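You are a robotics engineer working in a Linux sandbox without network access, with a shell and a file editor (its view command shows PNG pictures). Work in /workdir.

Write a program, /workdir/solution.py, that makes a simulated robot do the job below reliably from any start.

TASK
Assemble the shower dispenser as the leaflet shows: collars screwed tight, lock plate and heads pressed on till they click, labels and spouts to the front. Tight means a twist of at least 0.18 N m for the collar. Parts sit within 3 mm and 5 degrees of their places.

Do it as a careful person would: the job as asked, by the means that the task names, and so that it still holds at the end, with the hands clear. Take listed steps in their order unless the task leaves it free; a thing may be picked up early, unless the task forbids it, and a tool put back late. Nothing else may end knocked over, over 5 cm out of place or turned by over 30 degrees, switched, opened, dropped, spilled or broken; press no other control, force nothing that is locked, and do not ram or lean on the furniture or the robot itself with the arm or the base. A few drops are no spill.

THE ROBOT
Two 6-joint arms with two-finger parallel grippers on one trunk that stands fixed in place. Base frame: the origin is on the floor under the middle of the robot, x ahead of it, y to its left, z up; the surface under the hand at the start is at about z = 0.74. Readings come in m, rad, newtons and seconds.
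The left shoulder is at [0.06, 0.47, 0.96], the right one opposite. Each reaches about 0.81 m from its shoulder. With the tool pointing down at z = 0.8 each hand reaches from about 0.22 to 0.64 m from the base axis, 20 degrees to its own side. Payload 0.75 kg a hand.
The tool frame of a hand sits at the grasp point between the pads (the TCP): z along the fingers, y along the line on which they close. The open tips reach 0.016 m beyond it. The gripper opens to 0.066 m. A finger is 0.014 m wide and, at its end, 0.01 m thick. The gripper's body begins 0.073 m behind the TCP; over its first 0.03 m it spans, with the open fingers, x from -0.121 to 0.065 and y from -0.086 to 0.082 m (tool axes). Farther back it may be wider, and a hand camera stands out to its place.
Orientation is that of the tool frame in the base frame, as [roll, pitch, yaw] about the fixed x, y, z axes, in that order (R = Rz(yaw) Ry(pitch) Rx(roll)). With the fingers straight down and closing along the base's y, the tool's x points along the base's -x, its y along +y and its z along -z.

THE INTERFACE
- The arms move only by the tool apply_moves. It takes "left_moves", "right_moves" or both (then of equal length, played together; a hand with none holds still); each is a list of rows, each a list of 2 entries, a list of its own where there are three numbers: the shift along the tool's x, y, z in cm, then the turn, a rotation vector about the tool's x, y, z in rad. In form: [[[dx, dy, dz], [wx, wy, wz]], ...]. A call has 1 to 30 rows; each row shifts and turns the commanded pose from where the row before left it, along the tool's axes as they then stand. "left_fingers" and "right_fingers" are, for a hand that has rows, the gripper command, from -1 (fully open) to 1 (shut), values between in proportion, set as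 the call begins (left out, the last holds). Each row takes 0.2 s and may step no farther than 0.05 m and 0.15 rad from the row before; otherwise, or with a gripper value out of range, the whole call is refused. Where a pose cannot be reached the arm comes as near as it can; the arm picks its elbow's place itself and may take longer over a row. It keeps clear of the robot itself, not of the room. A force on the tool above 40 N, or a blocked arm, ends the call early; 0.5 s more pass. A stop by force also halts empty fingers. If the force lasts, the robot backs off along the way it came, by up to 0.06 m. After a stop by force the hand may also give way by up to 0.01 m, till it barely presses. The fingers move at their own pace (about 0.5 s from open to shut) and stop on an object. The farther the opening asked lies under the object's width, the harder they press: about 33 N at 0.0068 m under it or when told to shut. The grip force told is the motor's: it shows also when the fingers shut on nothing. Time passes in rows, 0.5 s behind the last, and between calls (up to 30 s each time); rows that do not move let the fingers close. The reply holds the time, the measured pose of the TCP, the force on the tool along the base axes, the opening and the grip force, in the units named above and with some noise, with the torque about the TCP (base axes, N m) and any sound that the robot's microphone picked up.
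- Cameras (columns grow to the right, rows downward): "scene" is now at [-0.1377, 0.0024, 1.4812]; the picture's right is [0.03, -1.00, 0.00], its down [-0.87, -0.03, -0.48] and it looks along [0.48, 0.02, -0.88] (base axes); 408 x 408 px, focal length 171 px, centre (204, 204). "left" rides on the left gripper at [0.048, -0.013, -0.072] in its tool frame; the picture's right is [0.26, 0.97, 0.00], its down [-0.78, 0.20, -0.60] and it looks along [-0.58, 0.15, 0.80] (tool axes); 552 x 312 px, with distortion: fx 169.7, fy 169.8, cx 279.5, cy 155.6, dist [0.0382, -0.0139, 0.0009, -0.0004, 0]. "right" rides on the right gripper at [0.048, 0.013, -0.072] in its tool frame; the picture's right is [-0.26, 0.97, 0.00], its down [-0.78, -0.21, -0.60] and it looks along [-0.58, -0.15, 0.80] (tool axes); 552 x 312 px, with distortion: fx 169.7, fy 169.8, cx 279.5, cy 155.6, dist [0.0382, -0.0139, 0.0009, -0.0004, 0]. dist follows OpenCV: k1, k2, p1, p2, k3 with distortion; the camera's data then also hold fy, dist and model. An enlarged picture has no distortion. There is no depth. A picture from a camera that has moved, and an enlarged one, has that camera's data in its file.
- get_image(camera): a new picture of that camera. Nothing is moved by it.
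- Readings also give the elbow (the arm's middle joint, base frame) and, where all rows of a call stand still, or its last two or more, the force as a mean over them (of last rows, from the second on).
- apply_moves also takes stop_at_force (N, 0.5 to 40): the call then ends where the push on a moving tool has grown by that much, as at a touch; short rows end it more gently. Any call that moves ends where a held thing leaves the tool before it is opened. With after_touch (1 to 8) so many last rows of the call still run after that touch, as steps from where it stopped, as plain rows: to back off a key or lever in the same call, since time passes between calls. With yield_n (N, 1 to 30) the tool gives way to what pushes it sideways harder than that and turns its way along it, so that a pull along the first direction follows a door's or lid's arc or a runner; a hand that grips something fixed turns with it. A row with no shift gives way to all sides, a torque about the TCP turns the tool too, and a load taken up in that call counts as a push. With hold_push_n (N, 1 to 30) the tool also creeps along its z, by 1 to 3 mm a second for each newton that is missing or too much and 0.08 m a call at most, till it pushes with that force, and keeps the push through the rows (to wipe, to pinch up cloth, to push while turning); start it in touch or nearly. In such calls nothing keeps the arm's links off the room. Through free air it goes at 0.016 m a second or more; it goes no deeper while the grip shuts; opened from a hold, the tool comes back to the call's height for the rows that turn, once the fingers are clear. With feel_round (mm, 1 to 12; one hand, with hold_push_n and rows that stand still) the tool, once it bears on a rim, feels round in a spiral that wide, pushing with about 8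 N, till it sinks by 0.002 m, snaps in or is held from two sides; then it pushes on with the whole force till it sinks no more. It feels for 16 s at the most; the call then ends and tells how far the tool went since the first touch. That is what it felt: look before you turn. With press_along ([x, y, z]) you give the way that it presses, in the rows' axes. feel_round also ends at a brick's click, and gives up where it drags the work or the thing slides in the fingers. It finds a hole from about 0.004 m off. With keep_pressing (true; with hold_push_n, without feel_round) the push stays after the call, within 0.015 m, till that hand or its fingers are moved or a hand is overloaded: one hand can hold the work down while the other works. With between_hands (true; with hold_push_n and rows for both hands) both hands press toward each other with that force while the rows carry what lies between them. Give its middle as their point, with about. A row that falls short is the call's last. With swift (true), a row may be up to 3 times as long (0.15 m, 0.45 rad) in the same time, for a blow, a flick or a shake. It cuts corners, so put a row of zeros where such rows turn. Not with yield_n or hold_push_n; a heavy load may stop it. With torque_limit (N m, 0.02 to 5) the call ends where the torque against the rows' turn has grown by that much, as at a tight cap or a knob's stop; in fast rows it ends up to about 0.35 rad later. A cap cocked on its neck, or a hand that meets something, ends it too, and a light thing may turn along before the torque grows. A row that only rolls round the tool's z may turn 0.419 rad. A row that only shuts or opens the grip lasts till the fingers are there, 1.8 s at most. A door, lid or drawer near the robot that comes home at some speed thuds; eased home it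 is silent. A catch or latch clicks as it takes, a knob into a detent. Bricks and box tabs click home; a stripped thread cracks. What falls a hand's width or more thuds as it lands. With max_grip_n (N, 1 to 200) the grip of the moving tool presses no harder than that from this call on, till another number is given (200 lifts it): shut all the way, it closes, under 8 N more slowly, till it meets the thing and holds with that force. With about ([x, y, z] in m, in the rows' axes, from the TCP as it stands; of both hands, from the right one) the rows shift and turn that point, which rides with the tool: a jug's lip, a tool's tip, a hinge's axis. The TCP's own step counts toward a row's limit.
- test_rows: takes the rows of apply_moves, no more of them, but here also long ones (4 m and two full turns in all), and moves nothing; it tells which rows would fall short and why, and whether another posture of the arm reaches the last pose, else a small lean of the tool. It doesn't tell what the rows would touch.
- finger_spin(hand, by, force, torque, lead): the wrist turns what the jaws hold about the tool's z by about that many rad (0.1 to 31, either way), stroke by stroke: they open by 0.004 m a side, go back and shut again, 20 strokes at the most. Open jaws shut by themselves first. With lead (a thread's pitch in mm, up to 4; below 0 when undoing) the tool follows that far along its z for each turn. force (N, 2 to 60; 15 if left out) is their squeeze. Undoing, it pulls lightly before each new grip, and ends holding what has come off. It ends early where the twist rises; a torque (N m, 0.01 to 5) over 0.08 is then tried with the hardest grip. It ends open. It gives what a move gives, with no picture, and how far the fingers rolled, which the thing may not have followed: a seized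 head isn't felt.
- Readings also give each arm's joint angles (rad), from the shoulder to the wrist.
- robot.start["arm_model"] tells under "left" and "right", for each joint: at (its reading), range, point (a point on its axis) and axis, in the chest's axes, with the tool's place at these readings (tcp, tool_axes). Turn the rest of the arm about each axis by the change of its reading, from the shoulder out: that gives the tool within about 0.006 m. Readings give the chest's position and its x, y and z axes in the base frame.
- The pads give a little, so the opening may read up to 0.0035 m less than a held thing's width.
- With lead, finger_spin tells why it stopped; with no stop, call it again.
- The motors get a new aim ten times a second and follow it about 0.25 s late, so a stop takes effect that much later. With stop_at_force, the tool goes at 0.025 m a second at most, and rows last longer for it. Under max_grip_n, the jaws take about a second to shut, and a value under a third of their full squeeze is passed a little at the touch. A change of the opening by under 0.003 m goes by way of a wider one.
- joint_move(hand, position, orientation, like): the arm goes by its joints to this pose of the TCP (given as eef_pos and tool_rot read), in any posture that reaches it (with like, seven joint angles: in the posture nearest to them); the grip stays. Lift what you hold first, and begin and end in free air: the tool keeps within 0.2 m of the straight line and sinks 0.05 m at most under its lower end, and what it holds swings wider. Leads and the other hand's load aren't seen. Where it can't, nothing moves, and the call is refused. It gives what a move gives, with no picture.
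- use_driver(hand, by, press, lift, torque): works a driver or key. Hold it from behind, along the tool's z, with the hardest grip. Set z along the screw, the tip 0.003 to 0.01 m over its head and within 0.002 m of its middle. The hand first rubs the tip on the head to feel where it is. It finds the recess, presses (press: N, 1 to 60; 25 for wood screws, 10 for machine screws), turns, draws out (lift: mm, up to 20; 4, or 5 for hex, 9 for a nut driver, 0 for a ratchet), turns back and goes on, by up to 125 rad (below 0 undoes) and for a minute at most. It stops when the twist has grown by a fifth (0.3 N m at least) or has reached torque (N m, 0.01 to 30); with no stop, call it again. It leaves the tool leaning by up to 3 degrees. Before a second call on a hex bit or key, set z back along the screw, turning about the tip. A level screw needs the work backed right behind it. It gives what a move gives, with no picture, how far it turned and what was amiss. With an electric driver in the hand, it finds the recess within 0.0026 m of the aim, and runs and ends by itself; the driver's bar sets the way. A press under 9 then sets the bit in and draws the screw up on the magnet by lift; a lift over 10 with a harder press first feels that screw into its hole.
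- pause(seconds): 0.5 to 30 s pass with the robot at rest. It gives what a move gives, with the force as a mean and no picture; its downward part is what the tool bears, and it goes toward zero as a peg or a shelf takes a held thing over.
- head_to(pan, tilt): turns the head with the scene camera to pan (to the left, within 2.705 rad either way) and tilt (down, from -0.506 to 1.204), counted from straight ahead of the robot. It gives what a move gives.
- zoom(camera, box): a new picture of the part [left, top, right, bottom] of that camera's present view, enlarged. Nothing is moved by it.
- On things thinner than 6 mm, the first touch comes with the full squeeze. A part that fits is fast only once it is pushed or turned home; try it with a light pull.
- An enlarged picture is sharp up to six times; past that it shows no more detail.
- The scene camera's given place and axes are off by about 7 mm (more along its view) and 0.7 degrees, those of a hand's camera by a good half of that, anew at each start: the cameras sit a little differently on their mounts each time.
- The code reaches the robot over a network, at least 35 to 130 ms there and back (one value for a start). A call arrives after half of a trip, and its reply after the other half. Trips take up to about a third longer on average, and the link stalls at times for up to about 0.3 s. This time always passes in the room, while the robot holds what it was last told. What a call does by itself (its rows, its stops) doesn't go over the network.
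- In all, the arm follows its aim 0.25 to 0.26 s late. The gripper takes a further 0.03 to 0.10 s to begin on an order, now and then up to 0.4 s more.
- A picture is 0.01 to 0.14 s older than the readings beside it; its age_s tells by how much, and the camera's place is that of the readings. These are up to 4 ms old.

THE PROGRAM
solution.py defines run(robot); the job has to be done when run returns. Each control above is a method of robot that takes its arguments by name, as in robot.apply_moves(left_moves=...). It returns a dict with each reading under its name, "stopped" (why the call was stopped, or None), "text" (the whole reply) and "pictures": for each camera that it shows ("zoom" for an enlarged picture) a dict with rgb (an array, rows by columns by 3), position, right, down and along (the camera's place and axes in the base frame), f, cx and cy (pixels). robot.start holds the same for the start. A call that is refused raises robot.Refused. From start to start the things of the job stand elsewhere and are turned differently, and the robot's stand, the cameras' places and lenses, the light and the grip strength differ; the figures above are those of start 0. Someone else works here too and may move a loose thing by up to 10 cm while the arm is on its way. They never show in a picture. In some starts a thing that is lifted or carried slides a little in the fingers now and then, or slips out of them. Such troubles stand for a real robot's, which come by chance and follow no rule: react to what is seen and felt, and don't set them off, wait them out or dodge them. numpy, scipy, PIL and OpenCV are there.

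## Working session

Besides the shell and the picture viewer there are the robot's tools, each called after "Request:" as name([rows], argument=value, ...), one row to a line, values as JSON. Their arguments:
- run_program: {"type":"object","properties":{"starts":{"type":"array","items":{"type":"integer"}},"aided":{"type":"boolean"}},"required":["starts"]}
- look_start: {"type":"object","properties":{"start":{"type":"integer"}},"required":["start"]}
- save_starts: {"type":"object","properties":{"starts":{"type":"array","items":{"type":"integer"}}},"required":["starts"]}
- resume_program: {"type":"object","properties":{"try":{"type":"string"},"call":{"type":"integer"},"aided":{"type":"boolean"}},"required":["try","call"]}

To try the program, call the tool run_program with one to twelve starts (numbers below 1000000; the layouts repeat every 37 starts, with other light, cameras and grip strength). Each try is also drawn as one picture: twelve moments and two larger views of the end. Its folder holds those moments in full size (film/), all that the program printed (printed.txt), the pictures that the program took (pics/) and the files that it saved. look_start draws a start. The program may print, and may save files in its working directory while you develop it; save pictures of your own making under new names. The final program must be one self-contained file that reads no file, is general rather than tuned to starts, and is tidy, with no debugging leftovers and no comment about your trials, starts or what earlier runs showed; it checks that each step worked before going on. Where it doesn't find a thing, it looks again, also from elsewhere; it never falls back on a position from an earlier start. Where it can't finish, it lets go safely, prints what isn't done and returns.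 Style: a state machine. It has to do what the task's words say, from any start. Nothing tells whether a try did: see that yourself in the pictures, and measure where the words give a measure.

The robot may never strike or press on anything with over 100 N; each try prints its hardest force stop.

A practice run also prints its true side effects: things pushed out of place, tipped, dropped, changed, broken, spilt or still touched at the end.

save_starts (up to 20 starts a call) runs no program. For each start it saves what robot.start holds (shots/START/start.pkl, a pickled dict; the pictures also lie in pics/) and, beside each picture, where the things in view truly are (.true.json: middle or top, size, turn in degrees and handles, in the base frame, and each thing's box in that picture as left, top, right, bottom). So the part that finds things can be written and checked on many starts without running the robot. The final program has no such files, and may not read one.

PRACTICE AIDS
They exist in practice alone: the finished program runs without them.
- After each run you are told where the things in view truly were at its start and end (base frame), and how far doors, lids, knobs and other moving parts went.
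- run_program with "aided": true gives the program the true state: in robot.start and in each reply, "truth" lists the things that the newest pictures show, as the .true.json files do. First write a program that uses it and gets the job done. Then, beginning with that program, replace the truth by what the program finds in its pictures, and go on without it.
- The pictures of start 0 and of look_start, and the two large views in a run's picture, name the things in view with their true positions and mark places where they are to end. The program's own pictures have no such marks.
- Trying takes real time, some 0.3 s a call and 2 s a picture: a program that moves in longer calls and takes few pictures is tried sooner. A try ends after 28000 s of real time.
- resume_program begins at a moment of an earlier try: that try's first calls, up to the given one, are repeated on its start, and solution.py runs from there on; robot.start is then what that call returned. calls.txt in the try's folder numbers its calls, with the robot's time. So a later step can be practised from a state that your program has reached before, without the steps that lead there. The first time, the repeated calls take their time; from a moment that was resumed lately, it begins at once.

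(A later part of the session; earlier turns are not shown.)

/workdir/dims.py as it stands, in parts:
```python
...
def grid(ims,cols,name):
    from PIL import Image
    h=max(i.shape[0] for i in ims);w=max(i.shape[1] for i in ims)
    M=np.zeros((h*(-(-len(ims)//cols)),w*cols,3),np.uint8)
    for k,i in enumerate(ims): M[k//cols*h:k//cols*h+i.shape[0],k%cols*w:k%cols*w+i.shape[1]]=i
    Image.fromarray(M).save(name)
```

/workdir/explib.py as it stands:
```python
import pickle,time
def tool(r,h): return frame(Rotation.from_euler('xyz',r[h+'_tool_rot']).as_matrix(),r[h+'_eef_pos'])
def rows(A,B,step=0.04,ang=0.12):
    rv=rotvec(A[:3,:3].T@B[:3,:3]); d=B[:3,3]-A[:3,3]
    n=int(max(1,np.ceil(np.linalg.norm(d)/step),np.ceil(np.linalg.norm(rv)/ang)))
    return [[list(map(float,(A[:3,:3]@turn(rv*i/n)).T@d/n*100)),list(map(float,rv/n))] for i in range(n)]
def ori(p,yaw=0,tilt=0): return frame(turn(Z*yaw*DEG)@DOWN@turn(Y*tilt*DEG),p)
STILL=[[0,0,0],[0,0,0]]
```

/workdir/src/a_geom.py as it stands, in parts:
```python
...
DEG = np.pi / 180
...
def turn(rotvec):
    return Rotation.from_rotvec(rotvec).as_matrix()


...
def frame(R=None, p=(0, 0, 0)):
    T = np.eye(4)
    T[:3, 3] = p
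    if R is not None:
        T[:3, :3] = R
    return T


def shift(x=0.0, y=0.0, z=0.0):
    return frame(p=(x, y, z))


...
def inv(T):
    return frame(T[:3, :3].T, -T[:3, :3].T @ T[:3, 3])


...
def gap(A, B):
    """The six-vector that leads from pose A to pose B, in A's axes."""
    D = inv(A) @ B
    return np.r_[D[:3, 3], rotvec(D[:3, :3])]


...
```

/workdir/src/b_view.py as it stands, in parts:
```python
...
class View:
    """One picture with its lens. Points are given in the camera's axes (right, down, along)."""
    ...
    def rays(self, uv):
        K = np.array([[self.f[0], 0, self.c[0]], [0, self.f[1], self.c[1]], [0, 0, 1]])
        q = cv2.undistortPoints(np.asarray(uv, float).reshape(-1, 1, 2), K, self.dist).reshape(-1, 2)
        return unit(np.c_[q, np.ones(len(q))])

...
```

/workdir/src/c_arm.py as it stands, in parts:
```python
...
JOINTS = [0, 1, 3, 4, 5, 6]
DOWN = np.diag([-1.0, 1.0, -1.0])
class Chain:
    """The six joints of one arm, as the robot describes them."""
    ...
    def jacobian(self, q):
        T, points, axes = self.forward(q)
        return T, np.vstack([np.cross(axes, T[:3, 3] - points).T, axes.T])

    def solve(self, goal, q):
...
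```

```bash
cd /workdir; cat > t5.py <<'E'
exec(''.join(open(f).read() for f in('src/a_geom.py','src/b_view.py','src/c_arm.py','explib.py')))
d=pickle.load(open('runs/007_start0/log.pkl','rb')); s=d['start']
np.set_printoptions(suppress=True,linewidth=200,precision=3)
ch=Chain(s['arm_model']['left'],frame(p=s['chest position']))
L=[];Tq=[];Q=[];Qr=[]
for tag,T,r in d['log']:
    M=tool(r,'left'); q=np.array(r['left_joint angles'])[JOINTS]; qc=ch.solve(T,q); qm=ch.solve(M,q)
    _,J=ch.jacobian(qm); L.append(qm-qc); Tq.append(J.T@np.r_[r['left_ft_force'],r['left_moment']]); Q.append(qm); Qr.append(q)
L,Tq,Q,Qr=map(np.array,(L,Tq,Q,Qr))
print('reading vs ik',(Qr-Q).mean(0)*1e3,(Qr-Q).std(0)*1e3)
for j in range(6):
    a,b=np.polyfit(L[:,j],Tq[:,j],1); dq=np.diff(Q[:,j],prepend=Q[0,j])
    up=dq>0.0012; dn=dq<-0.0012
    print(j,'kp',round(a,1),'bias',round(-b/a*1e3,1),'res mrad',round(np.std(Tq[:,j]-a*L[:,j]-b)/a*1e3,2),'tau up',Tq[up,j].mean().round(2),Tq[up,j].std().round(2),'dn',Tq[dn,j].mean().round(2),Tq[dn,j].std().round(2))
W=1500;im=np.full((6*200,W,3),255,np.uint8)
for j in range(6):
    for y,c in((L[:,j]*1e3,(255,0,0)),(Tq[:,j]/[.1,.1,.1,.03,.03,.03][j],(0,0,255))):
        y=y-y.mean(); sc=[10,4,6,20,12,12][j]
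        cv2.polylines(im,[np.c_[np.arange(len(y))*14,j*200+100-y*sc].astype(np.int32)],False,c)
cv2.imwrite('v/a.png',im[:,:,::-1])
E
python3 t5.py; sleep 60; tail -50 bundle.out
```

```text
reading vs ik [ 0.008 -0.539  0.825 -0.126 -0.562  0.592] [0.634 0.843 1.256 0.585 1.124 0.828]
0 kp 41.9 bias -0.0 res mrad 6.19 tau up -0.17 0.25 dn 0.17 0.33
1 kp -4.5 bias 97.0 res mrad -328.4 tau up 1.11 1.11 dn 0.43 1.4
2 kp 469.1 bias 12.3 res mrad 3.09 tau up -3.45 1.87 dn 3.1 2.04
3 kp -11.7 bias -0.1 res mrad -10.07 tau up -0.05 0.09 dn -0.06 0.07
4 kp -413.3 bias -5.8 res mrad -4.27 tau up 1.31 1.66 dn -2.45 1.14
5 kp 5.5 bias -3.9 res mrad 4.21 tau up -0.02 0.02 dn 0.02 0.02
(0, 0) 0.54; (0, 6) 0.58; (0, 8) 0.61; (0, 12) 0.56; (0, 15) 0.55; (0, 18) 0.58; (0, 20) 0.61; (0, 22) 0.51; (0, 25) 0.56; (0, 27) 0.56; (0, 29) 0.55; (0, 31) 0.65; (0, 33) 0.39; (0, 35) 0.55; (0, 38) 0.58; (0, 40) 0.42; (0, 42) 0.35; (1, 0) 0.49; (1, 6) 0.66; (1, 8) 0.53; (1, 12) 0.49; (1, 15) 0.59; (1, 18) 0.56; (1, 20) 0.57; (1, 22) 0.64; (1, 25) 0.36; (1, 27) 0.39; (1, 29) 0.52; (1, 31) 0.6; (1, 33) 0.51; (1, 35) 0.59; (1, 38) 0.52; (1, 40) 0.51; (1, 42) 0.46; 0 5 0.759
1 4 0.553
2 3 0.468
3 3 0.451
4 3 0.44
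5 3 0.412
6 2 0.378
7 2 0.374
8 2 0.37
9 2 0.367
10 1.5 0.362
11 1.5 0.361
[0.17 0.33 0.32 0.32 0.51 0.28 0.27 0.67 0.28 0.4  0.34 0.33 0.46 0.33
 0.41 0.4  1.01 0.2  0.38 0.4  0.41 0.36 0.32 0.36 0.15 0.34 0.29 0.25
 0.25 0.39 0.3  0.32 0.33 0.34]
{'base_h': 7.01, 'wx': 28.86, 'wy': 94.03, 'wh': 31.55, 'ix': 25.78, 'iy': 25.53, 'pitch': 64.07, 'post_y': 108.07, 'post_r': 5.89, 'post_h': 100.92, 'pin_r': 2.85, 'pin_h': 108.0, 'pin_t': 1.31, 'mat': 5.99, 'bx0': -85.0, 'bx1': 225.0, 'by': 390.0, 'rx': 24.92, 'ry': 94.55, 'rt': 7.25, 'rh': 94.0, 'rcx': 169.99, 'rcy': 240.11, 'leg': 7.18, 'sy': 70.08, 'sw': 4.93, 'sx': 34.85, 'sh': 13.58, 'hole_r': 17.03, 'small_r': 3.13, 'px': 23.0, 'py': 119.0, 'fl_r': 11.57, 'fl_h': 2.25, 'up_r': 5.97, 'up_h': 19.32, 'st_r': 3.71, 'top': 32.0, 'body_r': 4.99, 'body_l': 30.0, 'cone_l': 39.99, 'tube_r': 2.57, 'col_r': 16.03, 'col_h': 16.0, 'col_i': 5.69, 'cap_r': 12.14, 'cap_0': 9.63, 'cap_1': 21.0, 'cap_f': 1.38, 'hub_r': 7.59, 'sp_w': 3.92, 'sp_0': 13.18, 'sp_1': 19.98, 'sp_l': 39.48, 'sp_f': 0.7, 'peg_r': 8.65, 'peg_h': 12.4, 'peg_x': 160.0, 'b_w': 25.0, 'b_h': 92.48, 'b_f': 4.92, 'n_r': 11.85, 'n_i': 8.08, 'n_h': 106.0}
(0, 0) scene [-0.126 -0.     1.494] dp [ 2.7 -2.8 -4.1] rot [-0.13  0.22  0.25]
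(0, 6) right [ 0.314 -0.01   0.961] dp [ 4.4 -5.8 -4. ] rot [-2.54 -1.9   1.58]
(0, 8) right [ 0.255 -0.012  0.889] dp [ 4.4 -6.  -3.9] rot [-2.27 -2.03  2.42]
(0, 12) right [ 0.274 -0.131  0.894] dp [ 7.9 -4.  -3.8] rot [-2.57 -1.69  2.98]
(0, 15) right [ 0.276 -0.17   0.886] dp [ 9.3  0.6 -0. ] rot [-2.95 -0.76  3.08]
(0, 18) right [ 0.424 -0.04   0.881] dp [ 2.3 -5.8 -4.4] rot [-2.9  -1.59  1.83]
(0, 20) right [ 0.424 -0.141  0.811] dp [ 2.7 -5.7 -4.2] rot [-2.84 -0.84  3.03]
(0, 22) right [ 0.415 -0.282  0.816] dp [ 4.2 -6.8  1.6] rot [0.24 2.93 3.44]
(0, 25) right [ 0.444 -0.367  0.811] dp [ 5.2  1.4 -4. ] rot [-2.52  0.3   3.59]
(0, 27) right [ 0.257 -0.265  0.801] dp [ 3.2 -5.  -4.1] rot [-2.36 -0.54  3.94]
(0, 29) left [0.432 0.228 0.95 ] dp [-2.5 -3.3 -6.1] rot [-1.1  -1.02 -0.46]
(0, 31) left [0.445 0.225 0.906] dp [-2.5 -3.5 -6.6] rot [-1.11 -1.11 -0.55]
(0, 33) left [0.464 0.287 0.903] dp [-1.3  0.1 -6.3] rot [-0.17 -0.43 -0.48]
(0, 35) left [0.316 0.289 0.919] dp [-2.4 -4.  -6.3] rot [-1.11 -1.12 -0.44]
(0, 38) left [ 0.315 -0.01   0.961] dp [-5.1 -4.4 -5.5] rot [-1.67 -0.56 -0.41]
(0, 40) left [0.275 0.109 0.894] dp [-5.3 -3.8 -6.1] rot [-1.42 -0.43 -0.53]
(0, 42) left [0.274 0.149 0.887] dp [ 1.2 -1.9  1.4] rot [-1.93  2.17 -0.51]
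(1, 0) scene [-0.126  0.     1.494] dp [  6.1  -3.1 -11.7] rot [-0.1  -0.08  0.83]
(1, 6) right [ 0.396 -0.017  0.983] dp [ 0.1 -0.1 -1.1] rot [ 0.57  1.19 -0.72]
(1, 8) right [ 0.338 -0.015  0.906] dp [ 0.2  0.8 -0.6] rot [ 0.51  1.27 -1.  ]
(1, 12) right [ 0.36  -0.135  0.914] dp [-1.3  0.2 -1.4] rot [ 0.39  1.12 -1.04]
(1, 15) right [ 0.357 -0.175  0.905] dp [-2.1 -1.3 -1.7] rot [ 0.37  0.97 -1.14]
(1, 18) right [ 0.485 -0.062  0.905] dp [-0.5  1.2 -2.6] rot [ 0.4   1.03 -0.87]
(1, 20) right [ 0.507 -0.164  0.828] dp [-1.   2.2 -2.7] rot [ 0.47  0.96 -1.14]
(1, 22) right [ 0.527 -0.31   0.83 ] dp [-0.8  2.2 -3.1] rot [ 0.53  0.84 -1.18]
(1, 25) right [ 0.576 -0.378  0.828] dp [-1.7 -0.7 -3.6] rot [ 0.49  0.59 -1.1 ]
(1, 27) right [ 0.368 -0.322  0.817] dp [-1.2  2.4 -2.8] rot [ 0.22  0.54 -1.34]
(1, 29) left [0.535 0.329 0.949] dp [ 1.6 -2.2 -1.6] rot [-1.29  1.13  4.58]
(1, 31) left [0.547 0.327 0.904] dp [ 1.7 -1.9 -1.8] rot [-1.3   1.14  4.76]
(1, 33) left [0.563 0.389 0.909] dp [-3.6 -0.9 -2.2] rot [-1.34  0.92  4.67]
(1, 35) left [0.416 0.388 0.916] dp [ 1.5 -2.9 -2. ] rot [-1.14  0.97  5.1 ]
(1, 38) left [0.414 0.09  0.96 ] dp [ 1.5 -0.5 -1.2] rot [-0.58  1.61  4.42]
(1, 40) left [0.374 0.208 0.894] dp [-1.9 -1.5 -1.5] rot [-0.59  1.35  5.03]
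(1, 42) left [0.374 0.249 0.885] dp [-4.4  0.4 -1.5] rot [-0.73  1.2   5.11]
```

View /workdir/v/a.png

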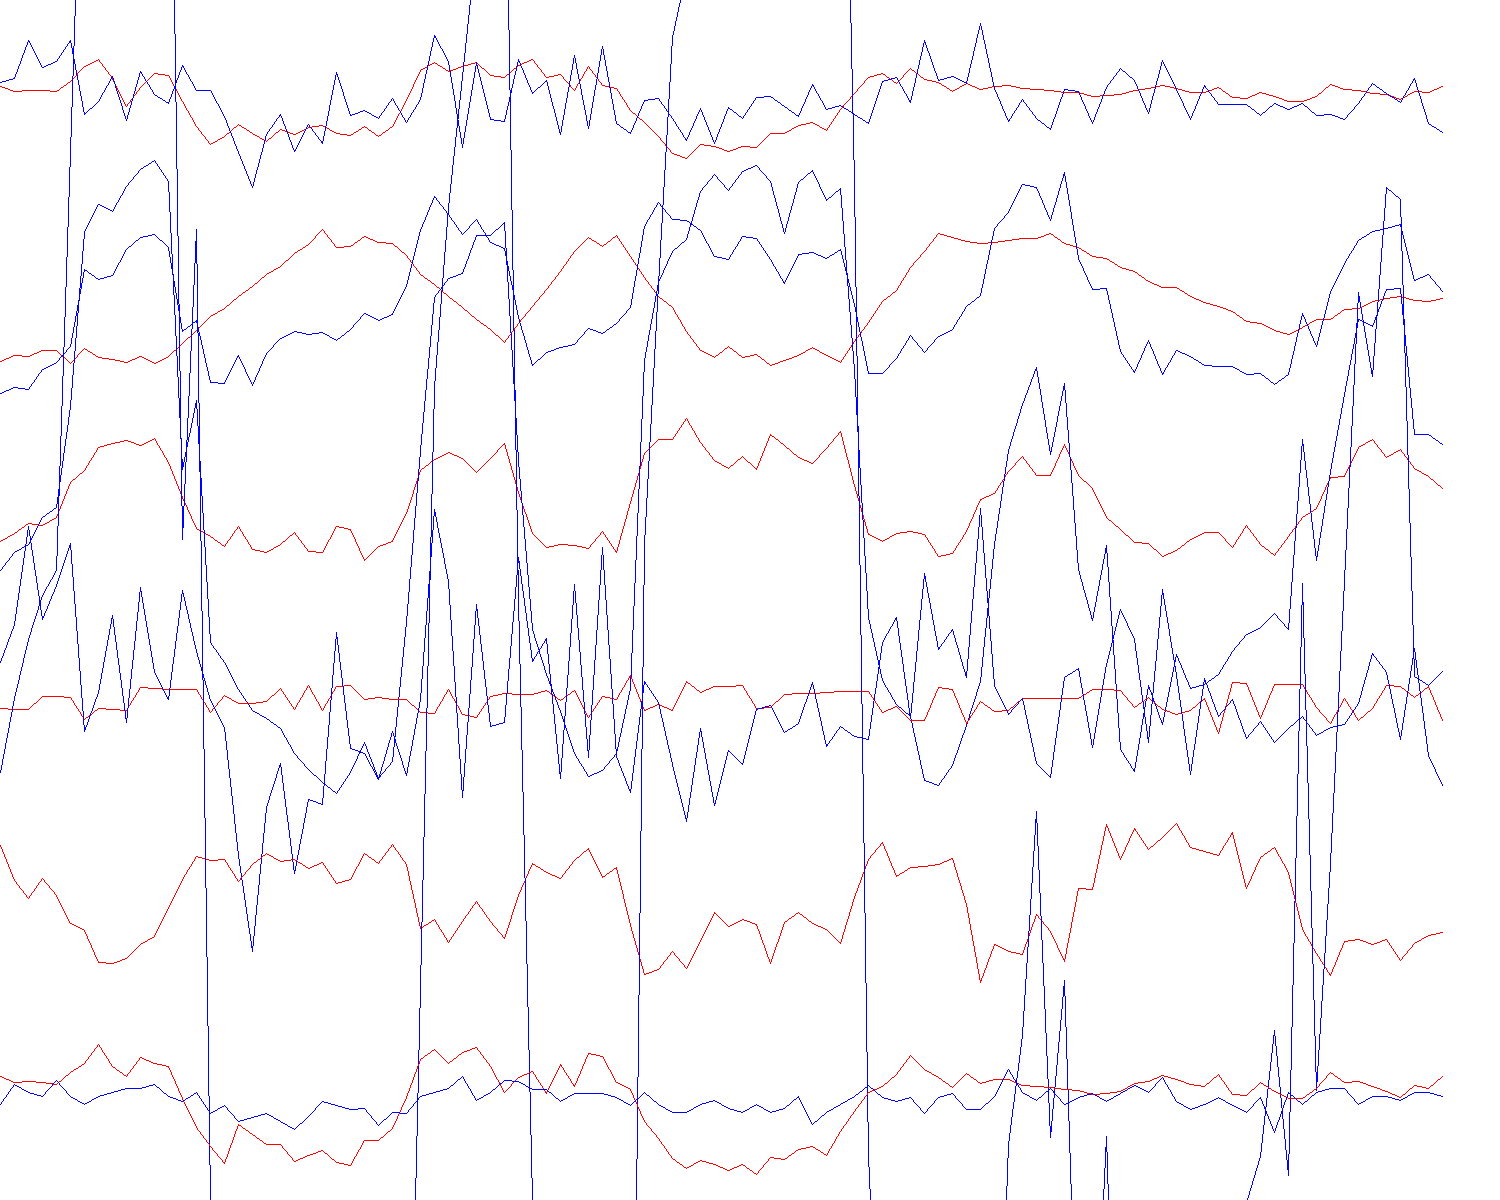

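```bash
cd /workdir; cat > t5.py <<'E'
exec(''.join(open(f).read() for f in('src/a_geom.py','src/b_view.py','src/c_arm.py','explib.py')))
d=pickle.load(open('runs/007_start0/log.pkl','rb')); s=d['start']
np.set_printoptions(suppress=True,linewidth=200,precision=3)
ch=Chain(s['arm_model']['left'],frame(p=s['chest position']))
L=[];W=[];Q=[]
for tag,T,r in d['log']:
    M=tool(r,'left'); q=np.array(r['left_joint angles'])[JOINTS]; qc=ch.solve(T,q); qm=ch.solve(M,q)
    _,J=ch.jacobian(qm); L.append(qm-qc); W.append(np.r_[r['left_ft_force'],r['left_moment']]); Q.append(qm)
L,W,Q=map(np.array,(L,W,Q))
print(J)
A=np.c_[L,np.ones(len(L))]
x=np.linalg.lstsq(A,W,rcond=None)[0]; print(x.T, (W-A@x).std(0))
print(np.linalg.pinv(J[:3].T)); print(np.linalg.inv(J[:3,:3].T))
tau=W[:,:3]@J[:3,:3]
for i in range(0,60): print(L[i]*1e3,tau[i],W[i,3:])
E
python3 t5.py
```

```text
[[-0.418 -0.029 -0.148 -0.164 -0.108  0.   ]
 [-0.268  0.045  0.231 -0.105  0.168  0.   ]
 [-0.    -0.496 -0.285 -0.     0.005  0.   ]
 [ 0.     0.842  0.842 -0.522  0.842  0.013]
 [ 0.     0.54   0.54   0.815  0.539 -0.022]
 [-1.     0.    -0.     0.25   0.001  1.   ]]
[[-291.865  326.865 -670.943 -132.905 -118.322  184.254    3.308]
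 [ 367.465 -497.596 1056.754   51.848  200.993 -375.809   -5.897]
 [  -2.023 -187.262 -410.08    19.156   -1.154   22.219    7.064]
 [ -24.04     0.748  -19.032   24.061   27.871   21.554    0.444]
 [ -14.425    0.041  -11.794   16.654   18.738   14.71     0.292]
 [   6.22    -0.118    0.46     2.984   -0.44     0.84    -0.001]] [1.663 2.616 0.892 0.096 0.065 0.022]
[[-1.47   0.658 -1.167 -0.577 -1.274 -0.   ]
 [-0.942 -1.026  1.819 -0.369  1.986  0.001]
 [ 0.    -1.9   -0.187 -0.     0.762  0.   ]]
[[-1.696  1.272 -2.212]
 [-1.087 -1.983  3.448]
 [-0.    -2.267  0.438]]
[ 1.859  2.695  4.308 -1.084  0.164 -1.503] [ 0.184 -2.273 -1.945] [ 0.23  0.14 -0.01]
[ 1.353  4.314  5.646 -1.088 -2.794 -2.007] [ 0.273 -2.13  -1.66 ] [0.24 0.16 0.04]
[ 1.413  4.153  7.293 -1.087 -4.279 -1.946] [ 0.638 -2.192 -1.523] [0.24 0.17 0.02]
[ 1.465  5.488  7.08  -0.478 -2.635 -2.043] [ 0.355 -1.658 -1.044] [0.23 0.13 0.01]
[ 1.357  5.529  8.379 -0.479 -3.977 -2.15 ] [ 0.453 -1.496 -0.891] [0.24 0.14 0.05]
[ 2.328  2.181 14.099 -0.494 -6.35  -1.177] [ 0.632 -0.814  1.036] [0.06 0.03 0.01]
[ 3.873  5.996 16.156 -1.595 -6.941 -0.406] [-0.112  1.332  4.152] [-0.13 -0.07 -0.01]
[ 4.537  3.908 20.056 -1.046 -9.594  1.134] [0.05  1.234 4.785] [-0.25 -0.15  0.01]
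[ 2.704  3.307 20.725 -1.111 -9.666 -0.687] [0.348 1.403 4.744] [-0.31 -0.18  0.02]
[-0.129  2.442 21.168 -1.159 -9.247 -1.512] [-0.037  2.053  5.142] [-0.3  -0.17  0.03]
[ 1.74   4.152 20.277 -0.028 -8.127  0.087] [0.45  2.279 5.396] [-0.27 -0.13  0.03]
[ 3.178  2.235 21.512 -0.08  -7.445 -0.464] [0.247 2.402 5.577] [-0.26 -0.18  0.04]
[ 2.948  3.974 17.462 -0.124 -5.134 -0.682] [0.145 2.022 5.21 ] [-0.24 -0.15  0.01]
[ 0.319  7.337 11.67  -0.129 -2.704 -3.309] [ 0.364 -0.608 -0.177] [0.14 0.13 0.  ]
[-2.154 10.556  6.477 -0.13  -0.728 -5.78 ] [ 0.181 -0.232  1.084] [0.08 0.08 0.02]
[-3.975 13.954  5.105 -1.261 -1.093 -7.363] [ 0.008 -2.092 -3.288] [ 0.32  0.19 -0.03]
[-3.152 16.135  3.438 -0.388 -1.048 -8.738] [-0.222 -2.003 -3.513] [ 0.19  0.16 -0.01]
[-1.969 19.019  6.794 -0.834 -2.848 -5.492] [-0.624 -1.288 -3.924] [ 0.19  0.13 -0.05]
[-2.822 21.459  2.972 -0.795 -1.465 -6.352] [-0.952 -2.017 -4.273] [ 0.2   0.12 -0.04]
[-3.618 24.574  2.517 -0.732 -0.517 -7.201] [-0.41  -1.313 -4.509] [ 0.29  0.18 -0.03]
[-2.418 26.632  3.896 -0.064 -1.185 -7.194] [-0.202 -0.891 -4.607] [ 0.25  0.15 -0.05]
[-2.979 29.754  5.919 -1.12  -1.049 -8.571] [-0.579 -0.657 -4.997] [ 0.26  0.15 -0.07]
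[-2.256 32.096  2.598  0.111 -1.746 -8.125] [-0.242 -0.753 -5.265] [ 0.28  0.14 -0.04]
[-2.077 35.69   2.425 -1.157 -1.262 -7.688] [-0.374 -0.651 -5.422] [0.24 0.17 0.  ]
[-2.84  31.409  6.784  0.019 -3.022 -8.72 ] [ 0.354 -0.863 -5.605] [ 0.26  0.16 -0.01]
[-3.035 31.527  6.325  0.105 -2.68  -8.937] [-0.067 -0.624 -5.281] [ 0.29  0.18 -0.02]
[-2.122 33.969  1.146 -0.601 -0.48  -6.832] [ 0.003  0.058 -4.489] [ 0.05  0.   -0.02]
[-3.142 32.45   3.514 -0.51  -1.328 -6.873] [-0.088 -0.372 -5.345] [ 0.27  0.16 -0.06]
[-2.101 32.251  4.349 -0.596  0.263 -5.844] [ 0.181 -0.278 -5.091] [ 0.33  0.16 -0.03]
[ 0.486 29.322  8.964 -0.595 -1.424 -3.258] [-0.134  0.595 -2.629] [ 0.14  0.08 -0.03]
[ 3.428 24.612 16.233 -1.237 -6.739 -0.106] [0.067 2.204 0.448] [-0.06 -0.05  0.01]
[ 4.249 22.124 18.019 -1.298 -6.04   0.727] [0.653 3.263 3.184] [-0.27 -0.15  0.02]
[ 3.333 18.932 19.207 -0.098 -7.958 -0.445] [0.397 2.838 3.497] [-0.28 -0.17  0.03]
[ 3.904 16.246 18.204 -1.346 -6.182  0.465] [-0.443  2.323  3.574] [-0.27 -0.17  0.06]
[ 4.3   13.3   15.908 -1.489 -4.549  0.932] [0.357 2.714 4.225] [-0.27 -0.18  0.  ]
[ 2.93  10.911 18.222 -0.48  -6.162 -0.67 ] [-0.182  2.139  4.217] [-0.28 -0.15  0.02]
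[ 2.799  7.6   20.741 -0.336 -7.594 -2.815] [-0.157  2.005  4.438] [-0.27 -0.15  0.05]
[ 3.983 12.22  12.52  -0.345 -3.994 -1.627] [ 0.475 -0.11   0.115] [0.02 0.04 0.05]
[ 4.514 16.471  5.633 -0.369 -1.358 -1.089] [ 0.121 -1.525 -2.869] [0.17 0.12 0.03]
[ 2.729 20.843  3.395 -0.147 -2.108 -2.941] [ 0.224 -1.292 -3.717] [0.27 0.17 0.03]
[ 3.053 25.261  3.912 -0.661 -2.602 -0.536] [-0.365 -1.192 -4.338] [0.29 0.21 0.  ]
[ 1.45  30.399  3.624 -0.142 -1.079 -2.357] [ 0.421 -1.055 -4.998] [0.31 0.18 0.02]
[ 3.866 33.859  3.102 -1.52  -0.126  0.361] [-0.329 -0.58  -5.28 ] [0.26 0.19 0.02]
[ 1.91  31.612  6.027 -0.448 -2.477  0.15 ] [ 0.477 -0.736 -5.174] [0.27 0.18 0.02]
[ 1.67  34.392  2.444 -0.592 -1.674 -2.05 ] [-0.331 -0.51  -4.922] [0.3  0.2  0.01]
[-0.551 29.162 10.887  0.602 -6.553 -2.568] [-0.425 -0.079 -3.834] [ 0.28  0.18 -0.01]
[ -1.699  23.909  19.052  -1.166 -10.569  -5.226] [0.049 2.363 1.954] [-0.12 -0.06  0.02]
[ -3.097  19.058  21.31   -0.874 -10.194  -6.674] [0.072 3.132 3.418] [-0.26 -0.18 -0.01]
[-4.827 16.177 21.279 -1.163 -8.666 -8.314] [-0.135  2.698  3.916] [-0.26 -0.18 -0.03]
[ -5.368  10.179  24.832   0.289 -10.106  -9.183] [-0.362  2.696  4.133] [-0.27 -0.18 -0.03]
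[-3.897  5.573 20.831 -0.254 -7.876 -8.512] [-0.011  2.506  4.975] [-0.28 -0.19 -0.01]
[-4.167  3.823 17.909  0.042 -5.425 -8.835] [-0.358  1.858  5.276] [-0.27 -0.16  0.  ]
[-4.667  6.45  16.469  0.061 -6.611 -9.34 ] [-0.022  1.763  5.008] [-0.24 -0.2  -0.02]
[-4.142  3.837 18.513  0.097 -6.043 -8.822] [-0.159  2.361  5.368] [-0.28 -0.19 -0.03]
[-4.247  4.491 16.308 -1.05  -6.421 -9.651] [0.053 2.345 5.512] [-0.29 -0.21 -0.01]
[-2.882  1.846 22.202 -1.006 -9.667 -8.298] [0.026 1.754 5.193] [-0.25 -0.17 -0.03]
[-2.88   3.172 20.262 -0.373 -6.288 -8.46 ] [-0.076  1.038  4.227] [-0.16 -0.12 -0.02]
[-2.004  4.252 18.366 -0.329 -5.471 -7.595] [-0.168  1.896  5.242] [-0.29 -0.16  0.01]
[-1.742  6.231 17.3   -0.296 -6.383 -7.342] [0.059 1.937 5.453] [-0.27 -0.17 -0.06]
[-2.534  4.186 19.782 -0.284 -6.82  -8.137] [-0.162  1.747  4.926] [-0.24 -0.17 -0.03]
```

```bash
cd /workdir; cat > exp.py <<'E'
def run(robot):
    r=robot.start; LOG=[]
    cmd={h:tool(r,h) for h in('left','right')}; st={}
    def go(h,T,extra=0,f=None):
        k={} if f is None else {h+'_fingers':f}
        st['r']=r=robot.apply_moves(**{h+'_moves':rows(cmd[h],T)+[STILL]*extra},**k); cmd[h]=T; print(h,np.round(gap(T,tool(r,h)),3),r[h+'_width'],r['stopped']); return r
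    def pics(h,tag,boxes):
        ps=[robot.get_image(camera=h)['pictures'][h]]+[robot.zoom(camera=h,box=b)['pictures']['zoom'] for b in boxes]
        LOG.append((tag,h,st['r'],ps))
    go('left',ori([.35,.55,.92],0,-20)); go('right',ori([.3,-.5,1.05]))
    for h,T in(('right',ori([.53,-.22,.87],0,0)),('left',ori([.50,.45,.90],-40,0))):
        go(h,shift(z=.1)@T); go(h,T)
        for f in(-1,-.5,0,.5,1):
            go(h,T,4,f); pics(h,'own',[[160,80,400,216]])
        go(h,shift(z=.15)@T,4,-1)
    # side views of the left hand by the right camera and the scene camera
    go('right',ori([.3,-.3,1.05]))
    R=turn(X*75*DEG)@turn(Z*90*DEG)@DOWN
    go('right',frame(R,[.33,-.09,1.02]))
    for yaw in(0,-45,-90):
        go('left',ori([.33,.07,1.05],yaw),3,0); pics('right','cross',[[170,20,400,150]])
        ps=[robot.zoom(camera='scene',box=[155,110,223,178])['pictures']['zoom']]; LOG.append(('scene','scene',st['r'],ps))
    pickle.dump(dict(log=LOG,start=robot.start),open('log.pkl','wb'))
E
cat src/a_geom.py src/b_view.py src/c_arm.py explib.py exp.py > solution.py
```

```text
(no output)
```

Request:
run_program(starts=[0], aided=true)

```text
start 0: the program ran to its end; ended at 52 s after 52 calls; force stops 0; side effects: none; picture: runs/008_start0/film.png
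truly, at the start (base frame, m): shampoo bottle middle [0.586, 0.184, 0.765], turned -156.0 degrees; pump middle [0.465, 0.29, 0.816], turned -90.0 degrees; conditioner bottle middle [0.334, 0.373, 0.803], turned 80.0 degrees; pump middle [0.465, 0.23, 0.816], turned -90.0 degrees; body wash bottle middle [0.249, 0.365, 0.803], turned 38.0 degrees; pump middle [0.465, 0.17, 0.816], turned -90.0 degrees; collar middle [0.29, -0.205, 0.758], turned -90.0 degrees; pump head middle [0.478, -0.24, 0.758], turned 104.0 degrees; collar middle [0.29, -0.265, 0.758], turned -90.0 degrees; pump head middle [0.441, -0.285, 0.772], turned -90.0 degrees; collar middle [0.29, -0.325, 0.758], turned -90.0 degrees; pump head middle [0.441, -0.345, 0.772], turned -90.0 degrees; lock plate middle [0.46, -0.04, 0.766], turned -90.0 degrees; dispenser bracket middle [0.295, -0.01, 0.806], turned -90.0 degrees; dispenser parts board middle [0.365, -0.01, 0.792], turned -90.0 degrees; leaflet middle [0.708, 0.022, 0.873], turned -98.0 degrees
truly, at the end (base frame, m): shampoo bottle middle [0.586, 0.184, 0.765], turned -156.0 degrees; pump middle [0.465, 0.29, 0.816], turned -90.0 degrees; conditioner bottle middle [0.334, 0.373, 0.803], turned 80.0 degrees; pump middle [0.465, 0.23, 0.816], turned -90.0 degrees; body wash bottle middle [0.249, 0.365, 0.803], turned 38.0 degrees; pump middle [0.465, 0.17, 0.816], turned -90.0 degrees; collar middle [0.29, -0.205, 0.758], turned -90.0 degrees; pump head middle [0.478, -0.24, 0.758], turned 104.0 degrees; collar middle [0.29, -0.265, 0.758], turned -90.0 degrees; pump head middle [0.441, -0.285, 0.772], turned -90.0 degrees; collar middle [0.29, -0.325, 0.758], turned -90.0 degrees; pump head middle [0.441, -0.345, 0.772], turned -90.0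 degrees; lock plate middle [0.46, -0.04, 0.766], turned -90.0 degrees; dispenser bracket middle [0.295, -0.01, 0.806], turned -90.0 degrees; dispenser parts board middle [0.365, -0.01, 0.792], turned -90.0 degrees; leaflet middle [0.708, 0.022, 0.873], turned -98.0 degrees
left [ 0.002 -0.004 -0.     0.017  0.004 -0.007] 0.0661 None
right [-0.002  0.001 -0.001 -0.011 -0.002  0.   ] 0.0659 None
right [ 0.001  0.001 -0.001 -0.005  0.005 -0.005] 0.0659 None
right [-0.     0.001 -0.006 -0.009 -0.002 -0.004] 0.0659 None
right [-0.001  0.001 -0.005 -0.009 -0.002 -0.004] 0.0659 None
right [ 0.     0.001 -0.002 -0.004  0.007 -0.004] 0.0502 None
right [ 0.     0.001 -0.002 -0.004  0.005 -0.004] 0.0328 None
right [ 0.     0.001 -0.002 -0.004  0.005 -0.004] 0.0162 None
right [ 0.     0.001 -0.002 -0.004  0.007 -0.004] 0.0001 None
right [ 0.     0.    -0.002 -0.006  0.002 -0.006] 0.0658 None
left [ 0.    -0.001  0.002  0.022 -0.011 -0.004] 0.0661 None
left [ 0.    -0.001 -0.001  0.014 -0.007 -0.007] 0.0661 None
left [-0.    -0.002  0.001  0.016 -0.005 -0.005] 0.0661 None
left [-0.001 -0.001  0.002  0.013 -0.009 -0.002] 0.0501 None
left [ 0.    -0.002  0.002  0.014 -0.007 -0.001] 0.033 None
left [-0.    -0.002  0.002  0.013 -0.007 -0.001] 0.0158 None
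left [ 0.    -0.002  0.002  0.014 -0.005 -0.002] 0.0 None
left [-0.002 -0.001  0.014  0.032  0.01   0.003] 0.0658 None
right [-0.003  0.003  0.002 -0.004 -0.002 -0.004] 0.0658 None
right [-0.     0.002 -0.001  0.     0.007 -0.002] 0.0658 None
left [ 0.002  0.001 -0.002  0.005  0.002  0.004] 0.0332 None
left [ 0.    -0.001 -0.001  0.004 -0.001  0.   ] 0.0332 None
left [ 0.    -0.    -0.001 -0.001 -0.002 -0.   ] 0.0332 None
```

```bash
cd /workdir; cat > t6.py <<'E'
from dims import *
import pickle
d=pickle.load(open('runs/008_start0/log.pkl','rb'))
L=d['log']
gam=lambda im,s:(255*(cv2.resize(im,None,fx=s,fy=s,interpolation=cv2.INTER_CUBIC)/255.)**0.55).astype(np.uint8)
grid([gam(L[i][3][k]['rgb'],1.4) for i,k in((0,0),(0,1),(2,0),(2,1),(5,1),(7,1),(10,0),(10,1),(14,0),(14,1))],2,'v/a.png')
E
python3 t6.py
```

```text
(no output)
```

View /workdir/v/a.png

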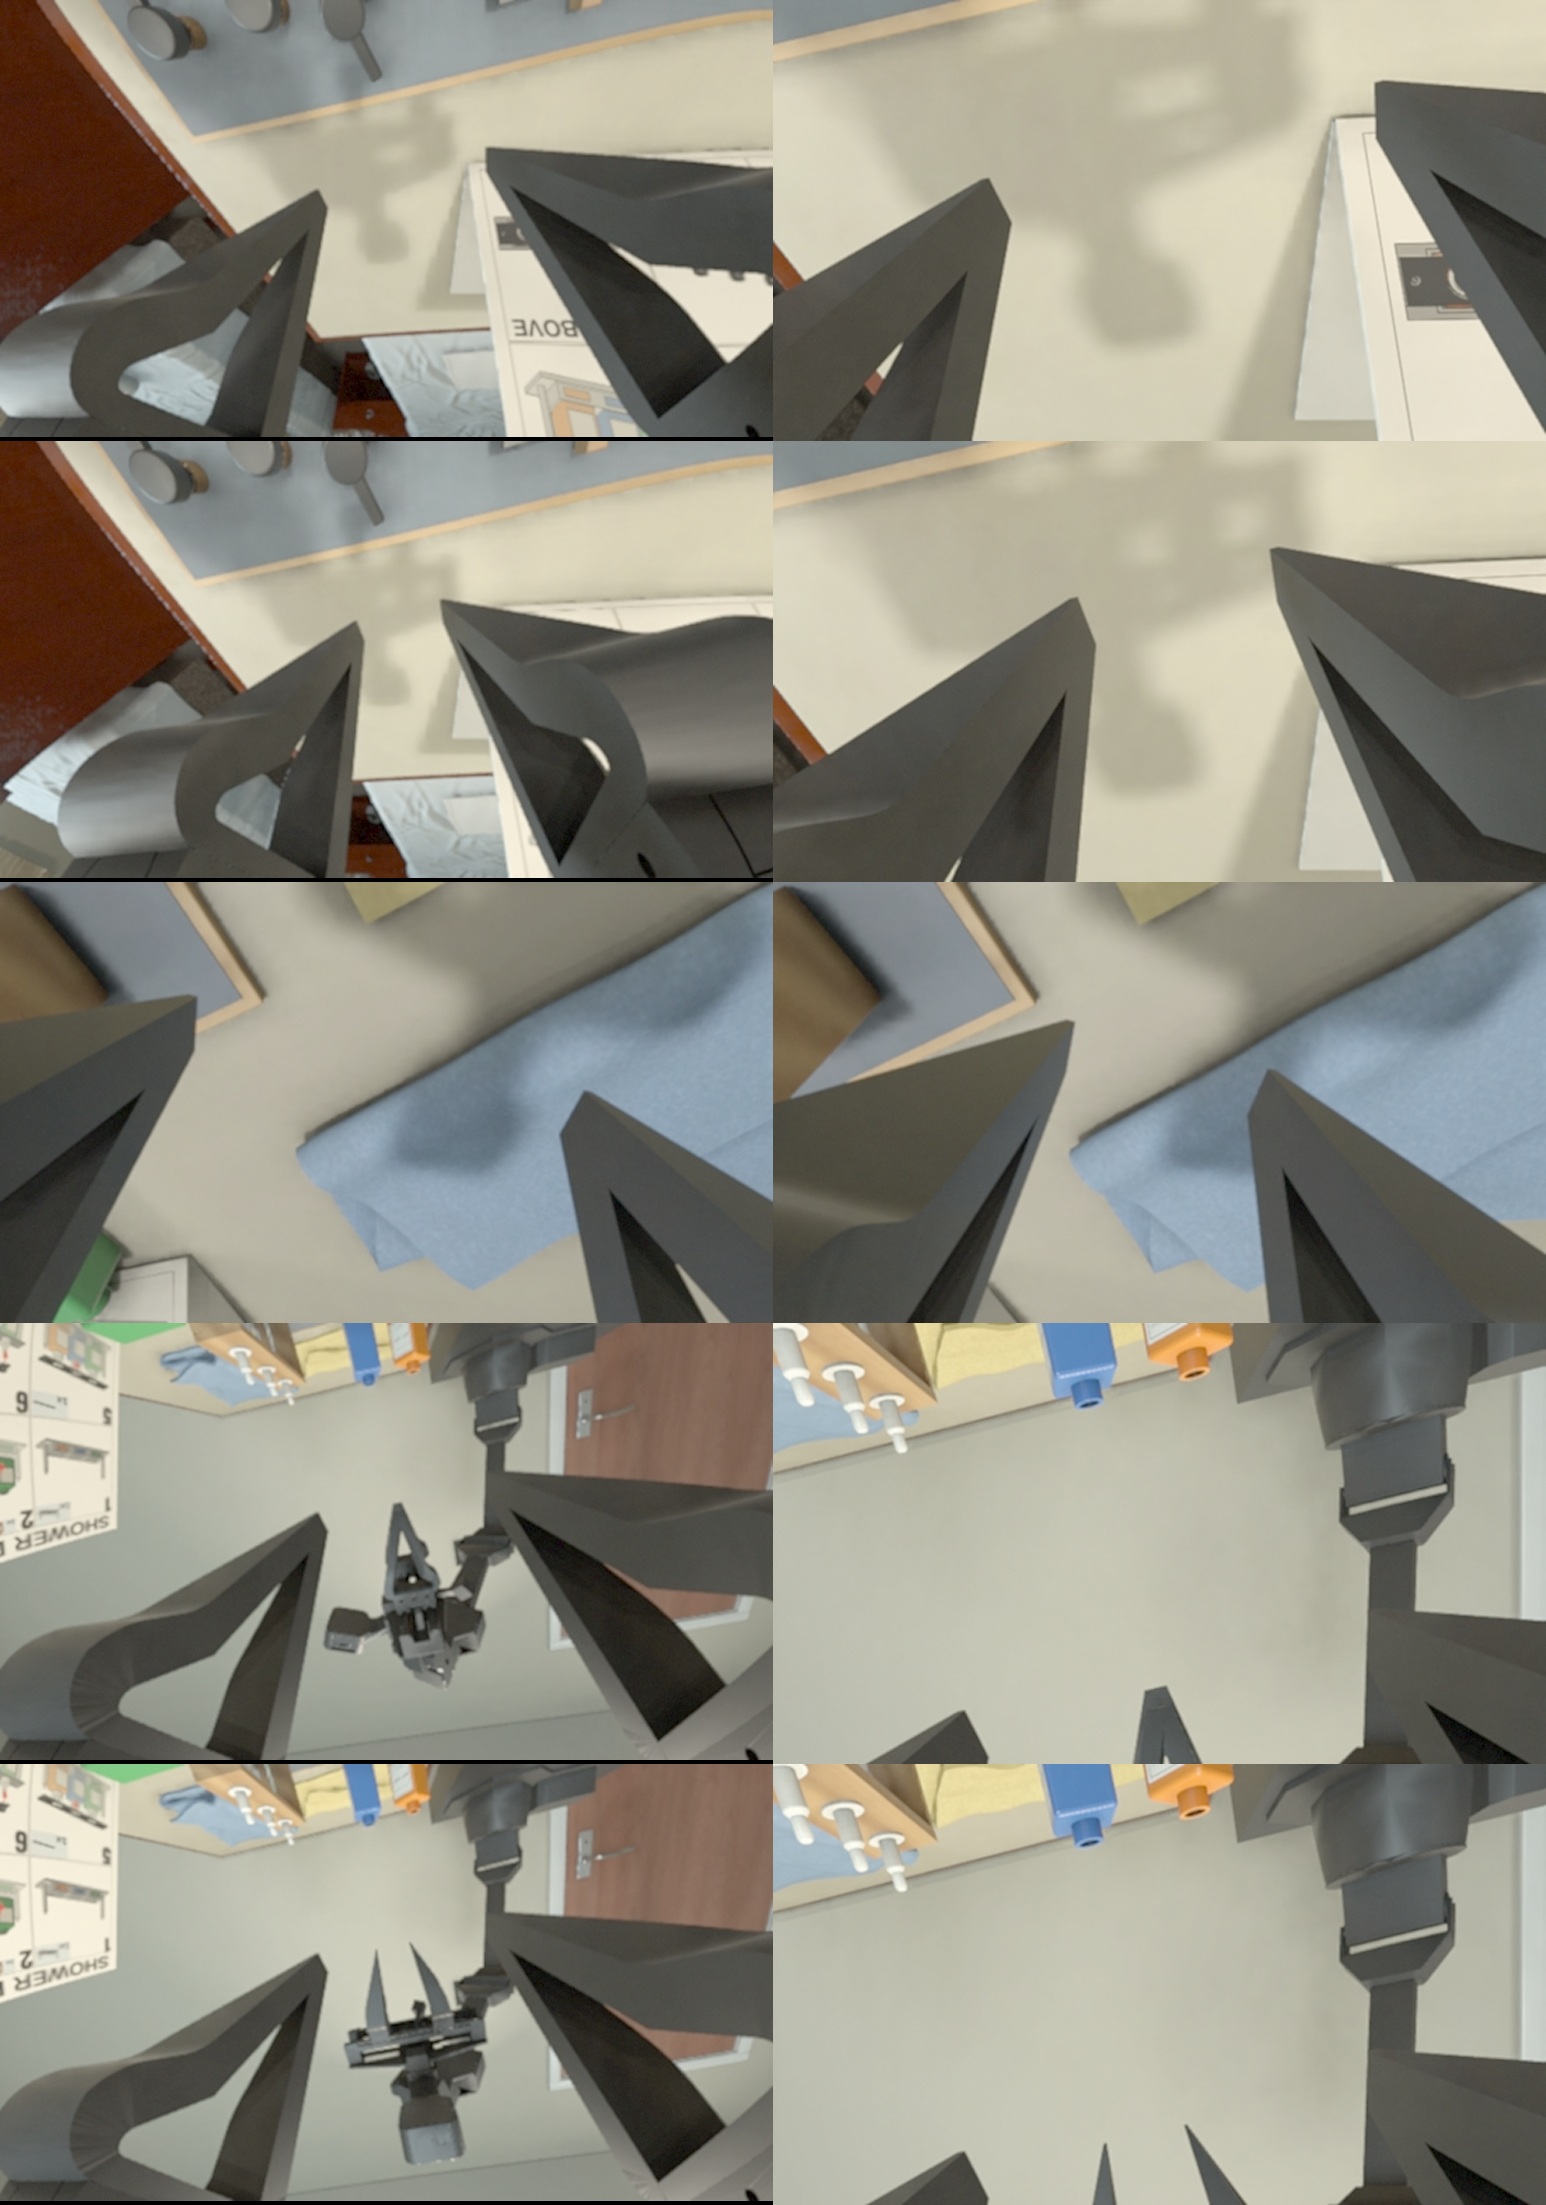

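```bash
cd /workdir; cat > t7.py <<'E'
from dims import *
import pickle
from scipy.optimize import least_squares
exec(open('explib.py').read())
d=pickle.load(open('runs/008_start0/log.pkl','rb'))
L=d['log']
# hand-picked vertices (right camera zoom, 1.4x) at two openings
pts={0:{-1:dict(near=(1011-773,223),far=(989-773,178),apex=(967-773,270)),1:dict(near=(1378-773,135),far=(1375-773,83),apex=(1431-773,168))},
     2:{-1:dict(near=(1096-773,645-441),far=(1078-773,597-441),apex=(1066-773,688-441)),1:dict(near=(1278-773,601-441),far=(1270-773,548-441),apex=(1310-773,637-441))}}
for name in('near','far','apex'):
    A=np.zeros((3,3));b=np.zeros(3)
    for i in pts:
        v=View(L[i][3][1]); r=L[i][2]; H=inv(tool(r,'right'))@v.told
        for s in(-1,1):
            ray=H[:3,:3]@v.rays((np.array(pts[i][s][name])+.5)/1.4-.5)[0]; o=H[:3,3]-s*Y*r['right_width']/2
            M=np.eye(3)-np.outer(ray,ray); A+=M; b+=M@o
    print(name,np.linalg.solve(A,b)*1e3)
for i in(0,4,5,9):
    v=View(L[i][3][0]); r=L[i][2]; H=inv(tool(r,L[i][1]))@v.told; print(H.round(4))
E
python3 t7.py
```

```text
near [-0.22508283  4.51478672 11.47780165]
far [ 9.22104728  4.46288367 11.98683796]
apex [  6.04875795   4.99383119 -10.10388016]
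[[-0.2572 -0.7758 -0.5762  0.0484]
 [ 0.9664 -0.2054 -0.1548  0.0125]
 [ 0.0017 -0.5967  0.8025 -0.0727]
 [ 0.      0.      0.      1.    ]]
[[-0.2571 -0.7754 -0.5767  0.0485]
 [ 0.9664 -0.205  -0.1551  0.0125]
 [ 0.0021 -0.5972  0.8021 -0.0729]
 [ 0.      0.      0.      1.    ]]
[[ 2.549e-01 -7.756e-01 -5.775e-01  4.830e-02]
 [ 9.670e-01  2.050e-01  1.516e-01 -1.330e-02]
 [ 8.000e-04 -5.970e-01  8.022e-01 -7.210e-02]
 [ 0.000e+00  0.000e+00  0.000e+00  1.000e+00]]
[[ 0.2556 -0.7753 -0.5775  0.0482]
 [ 0.9668  0.2063  0.1509 -0.0129]
 [ 0.0021 -0.5969  0.8023 -0.0722]
 [ 0.      0.      0.      1.    ]]
```

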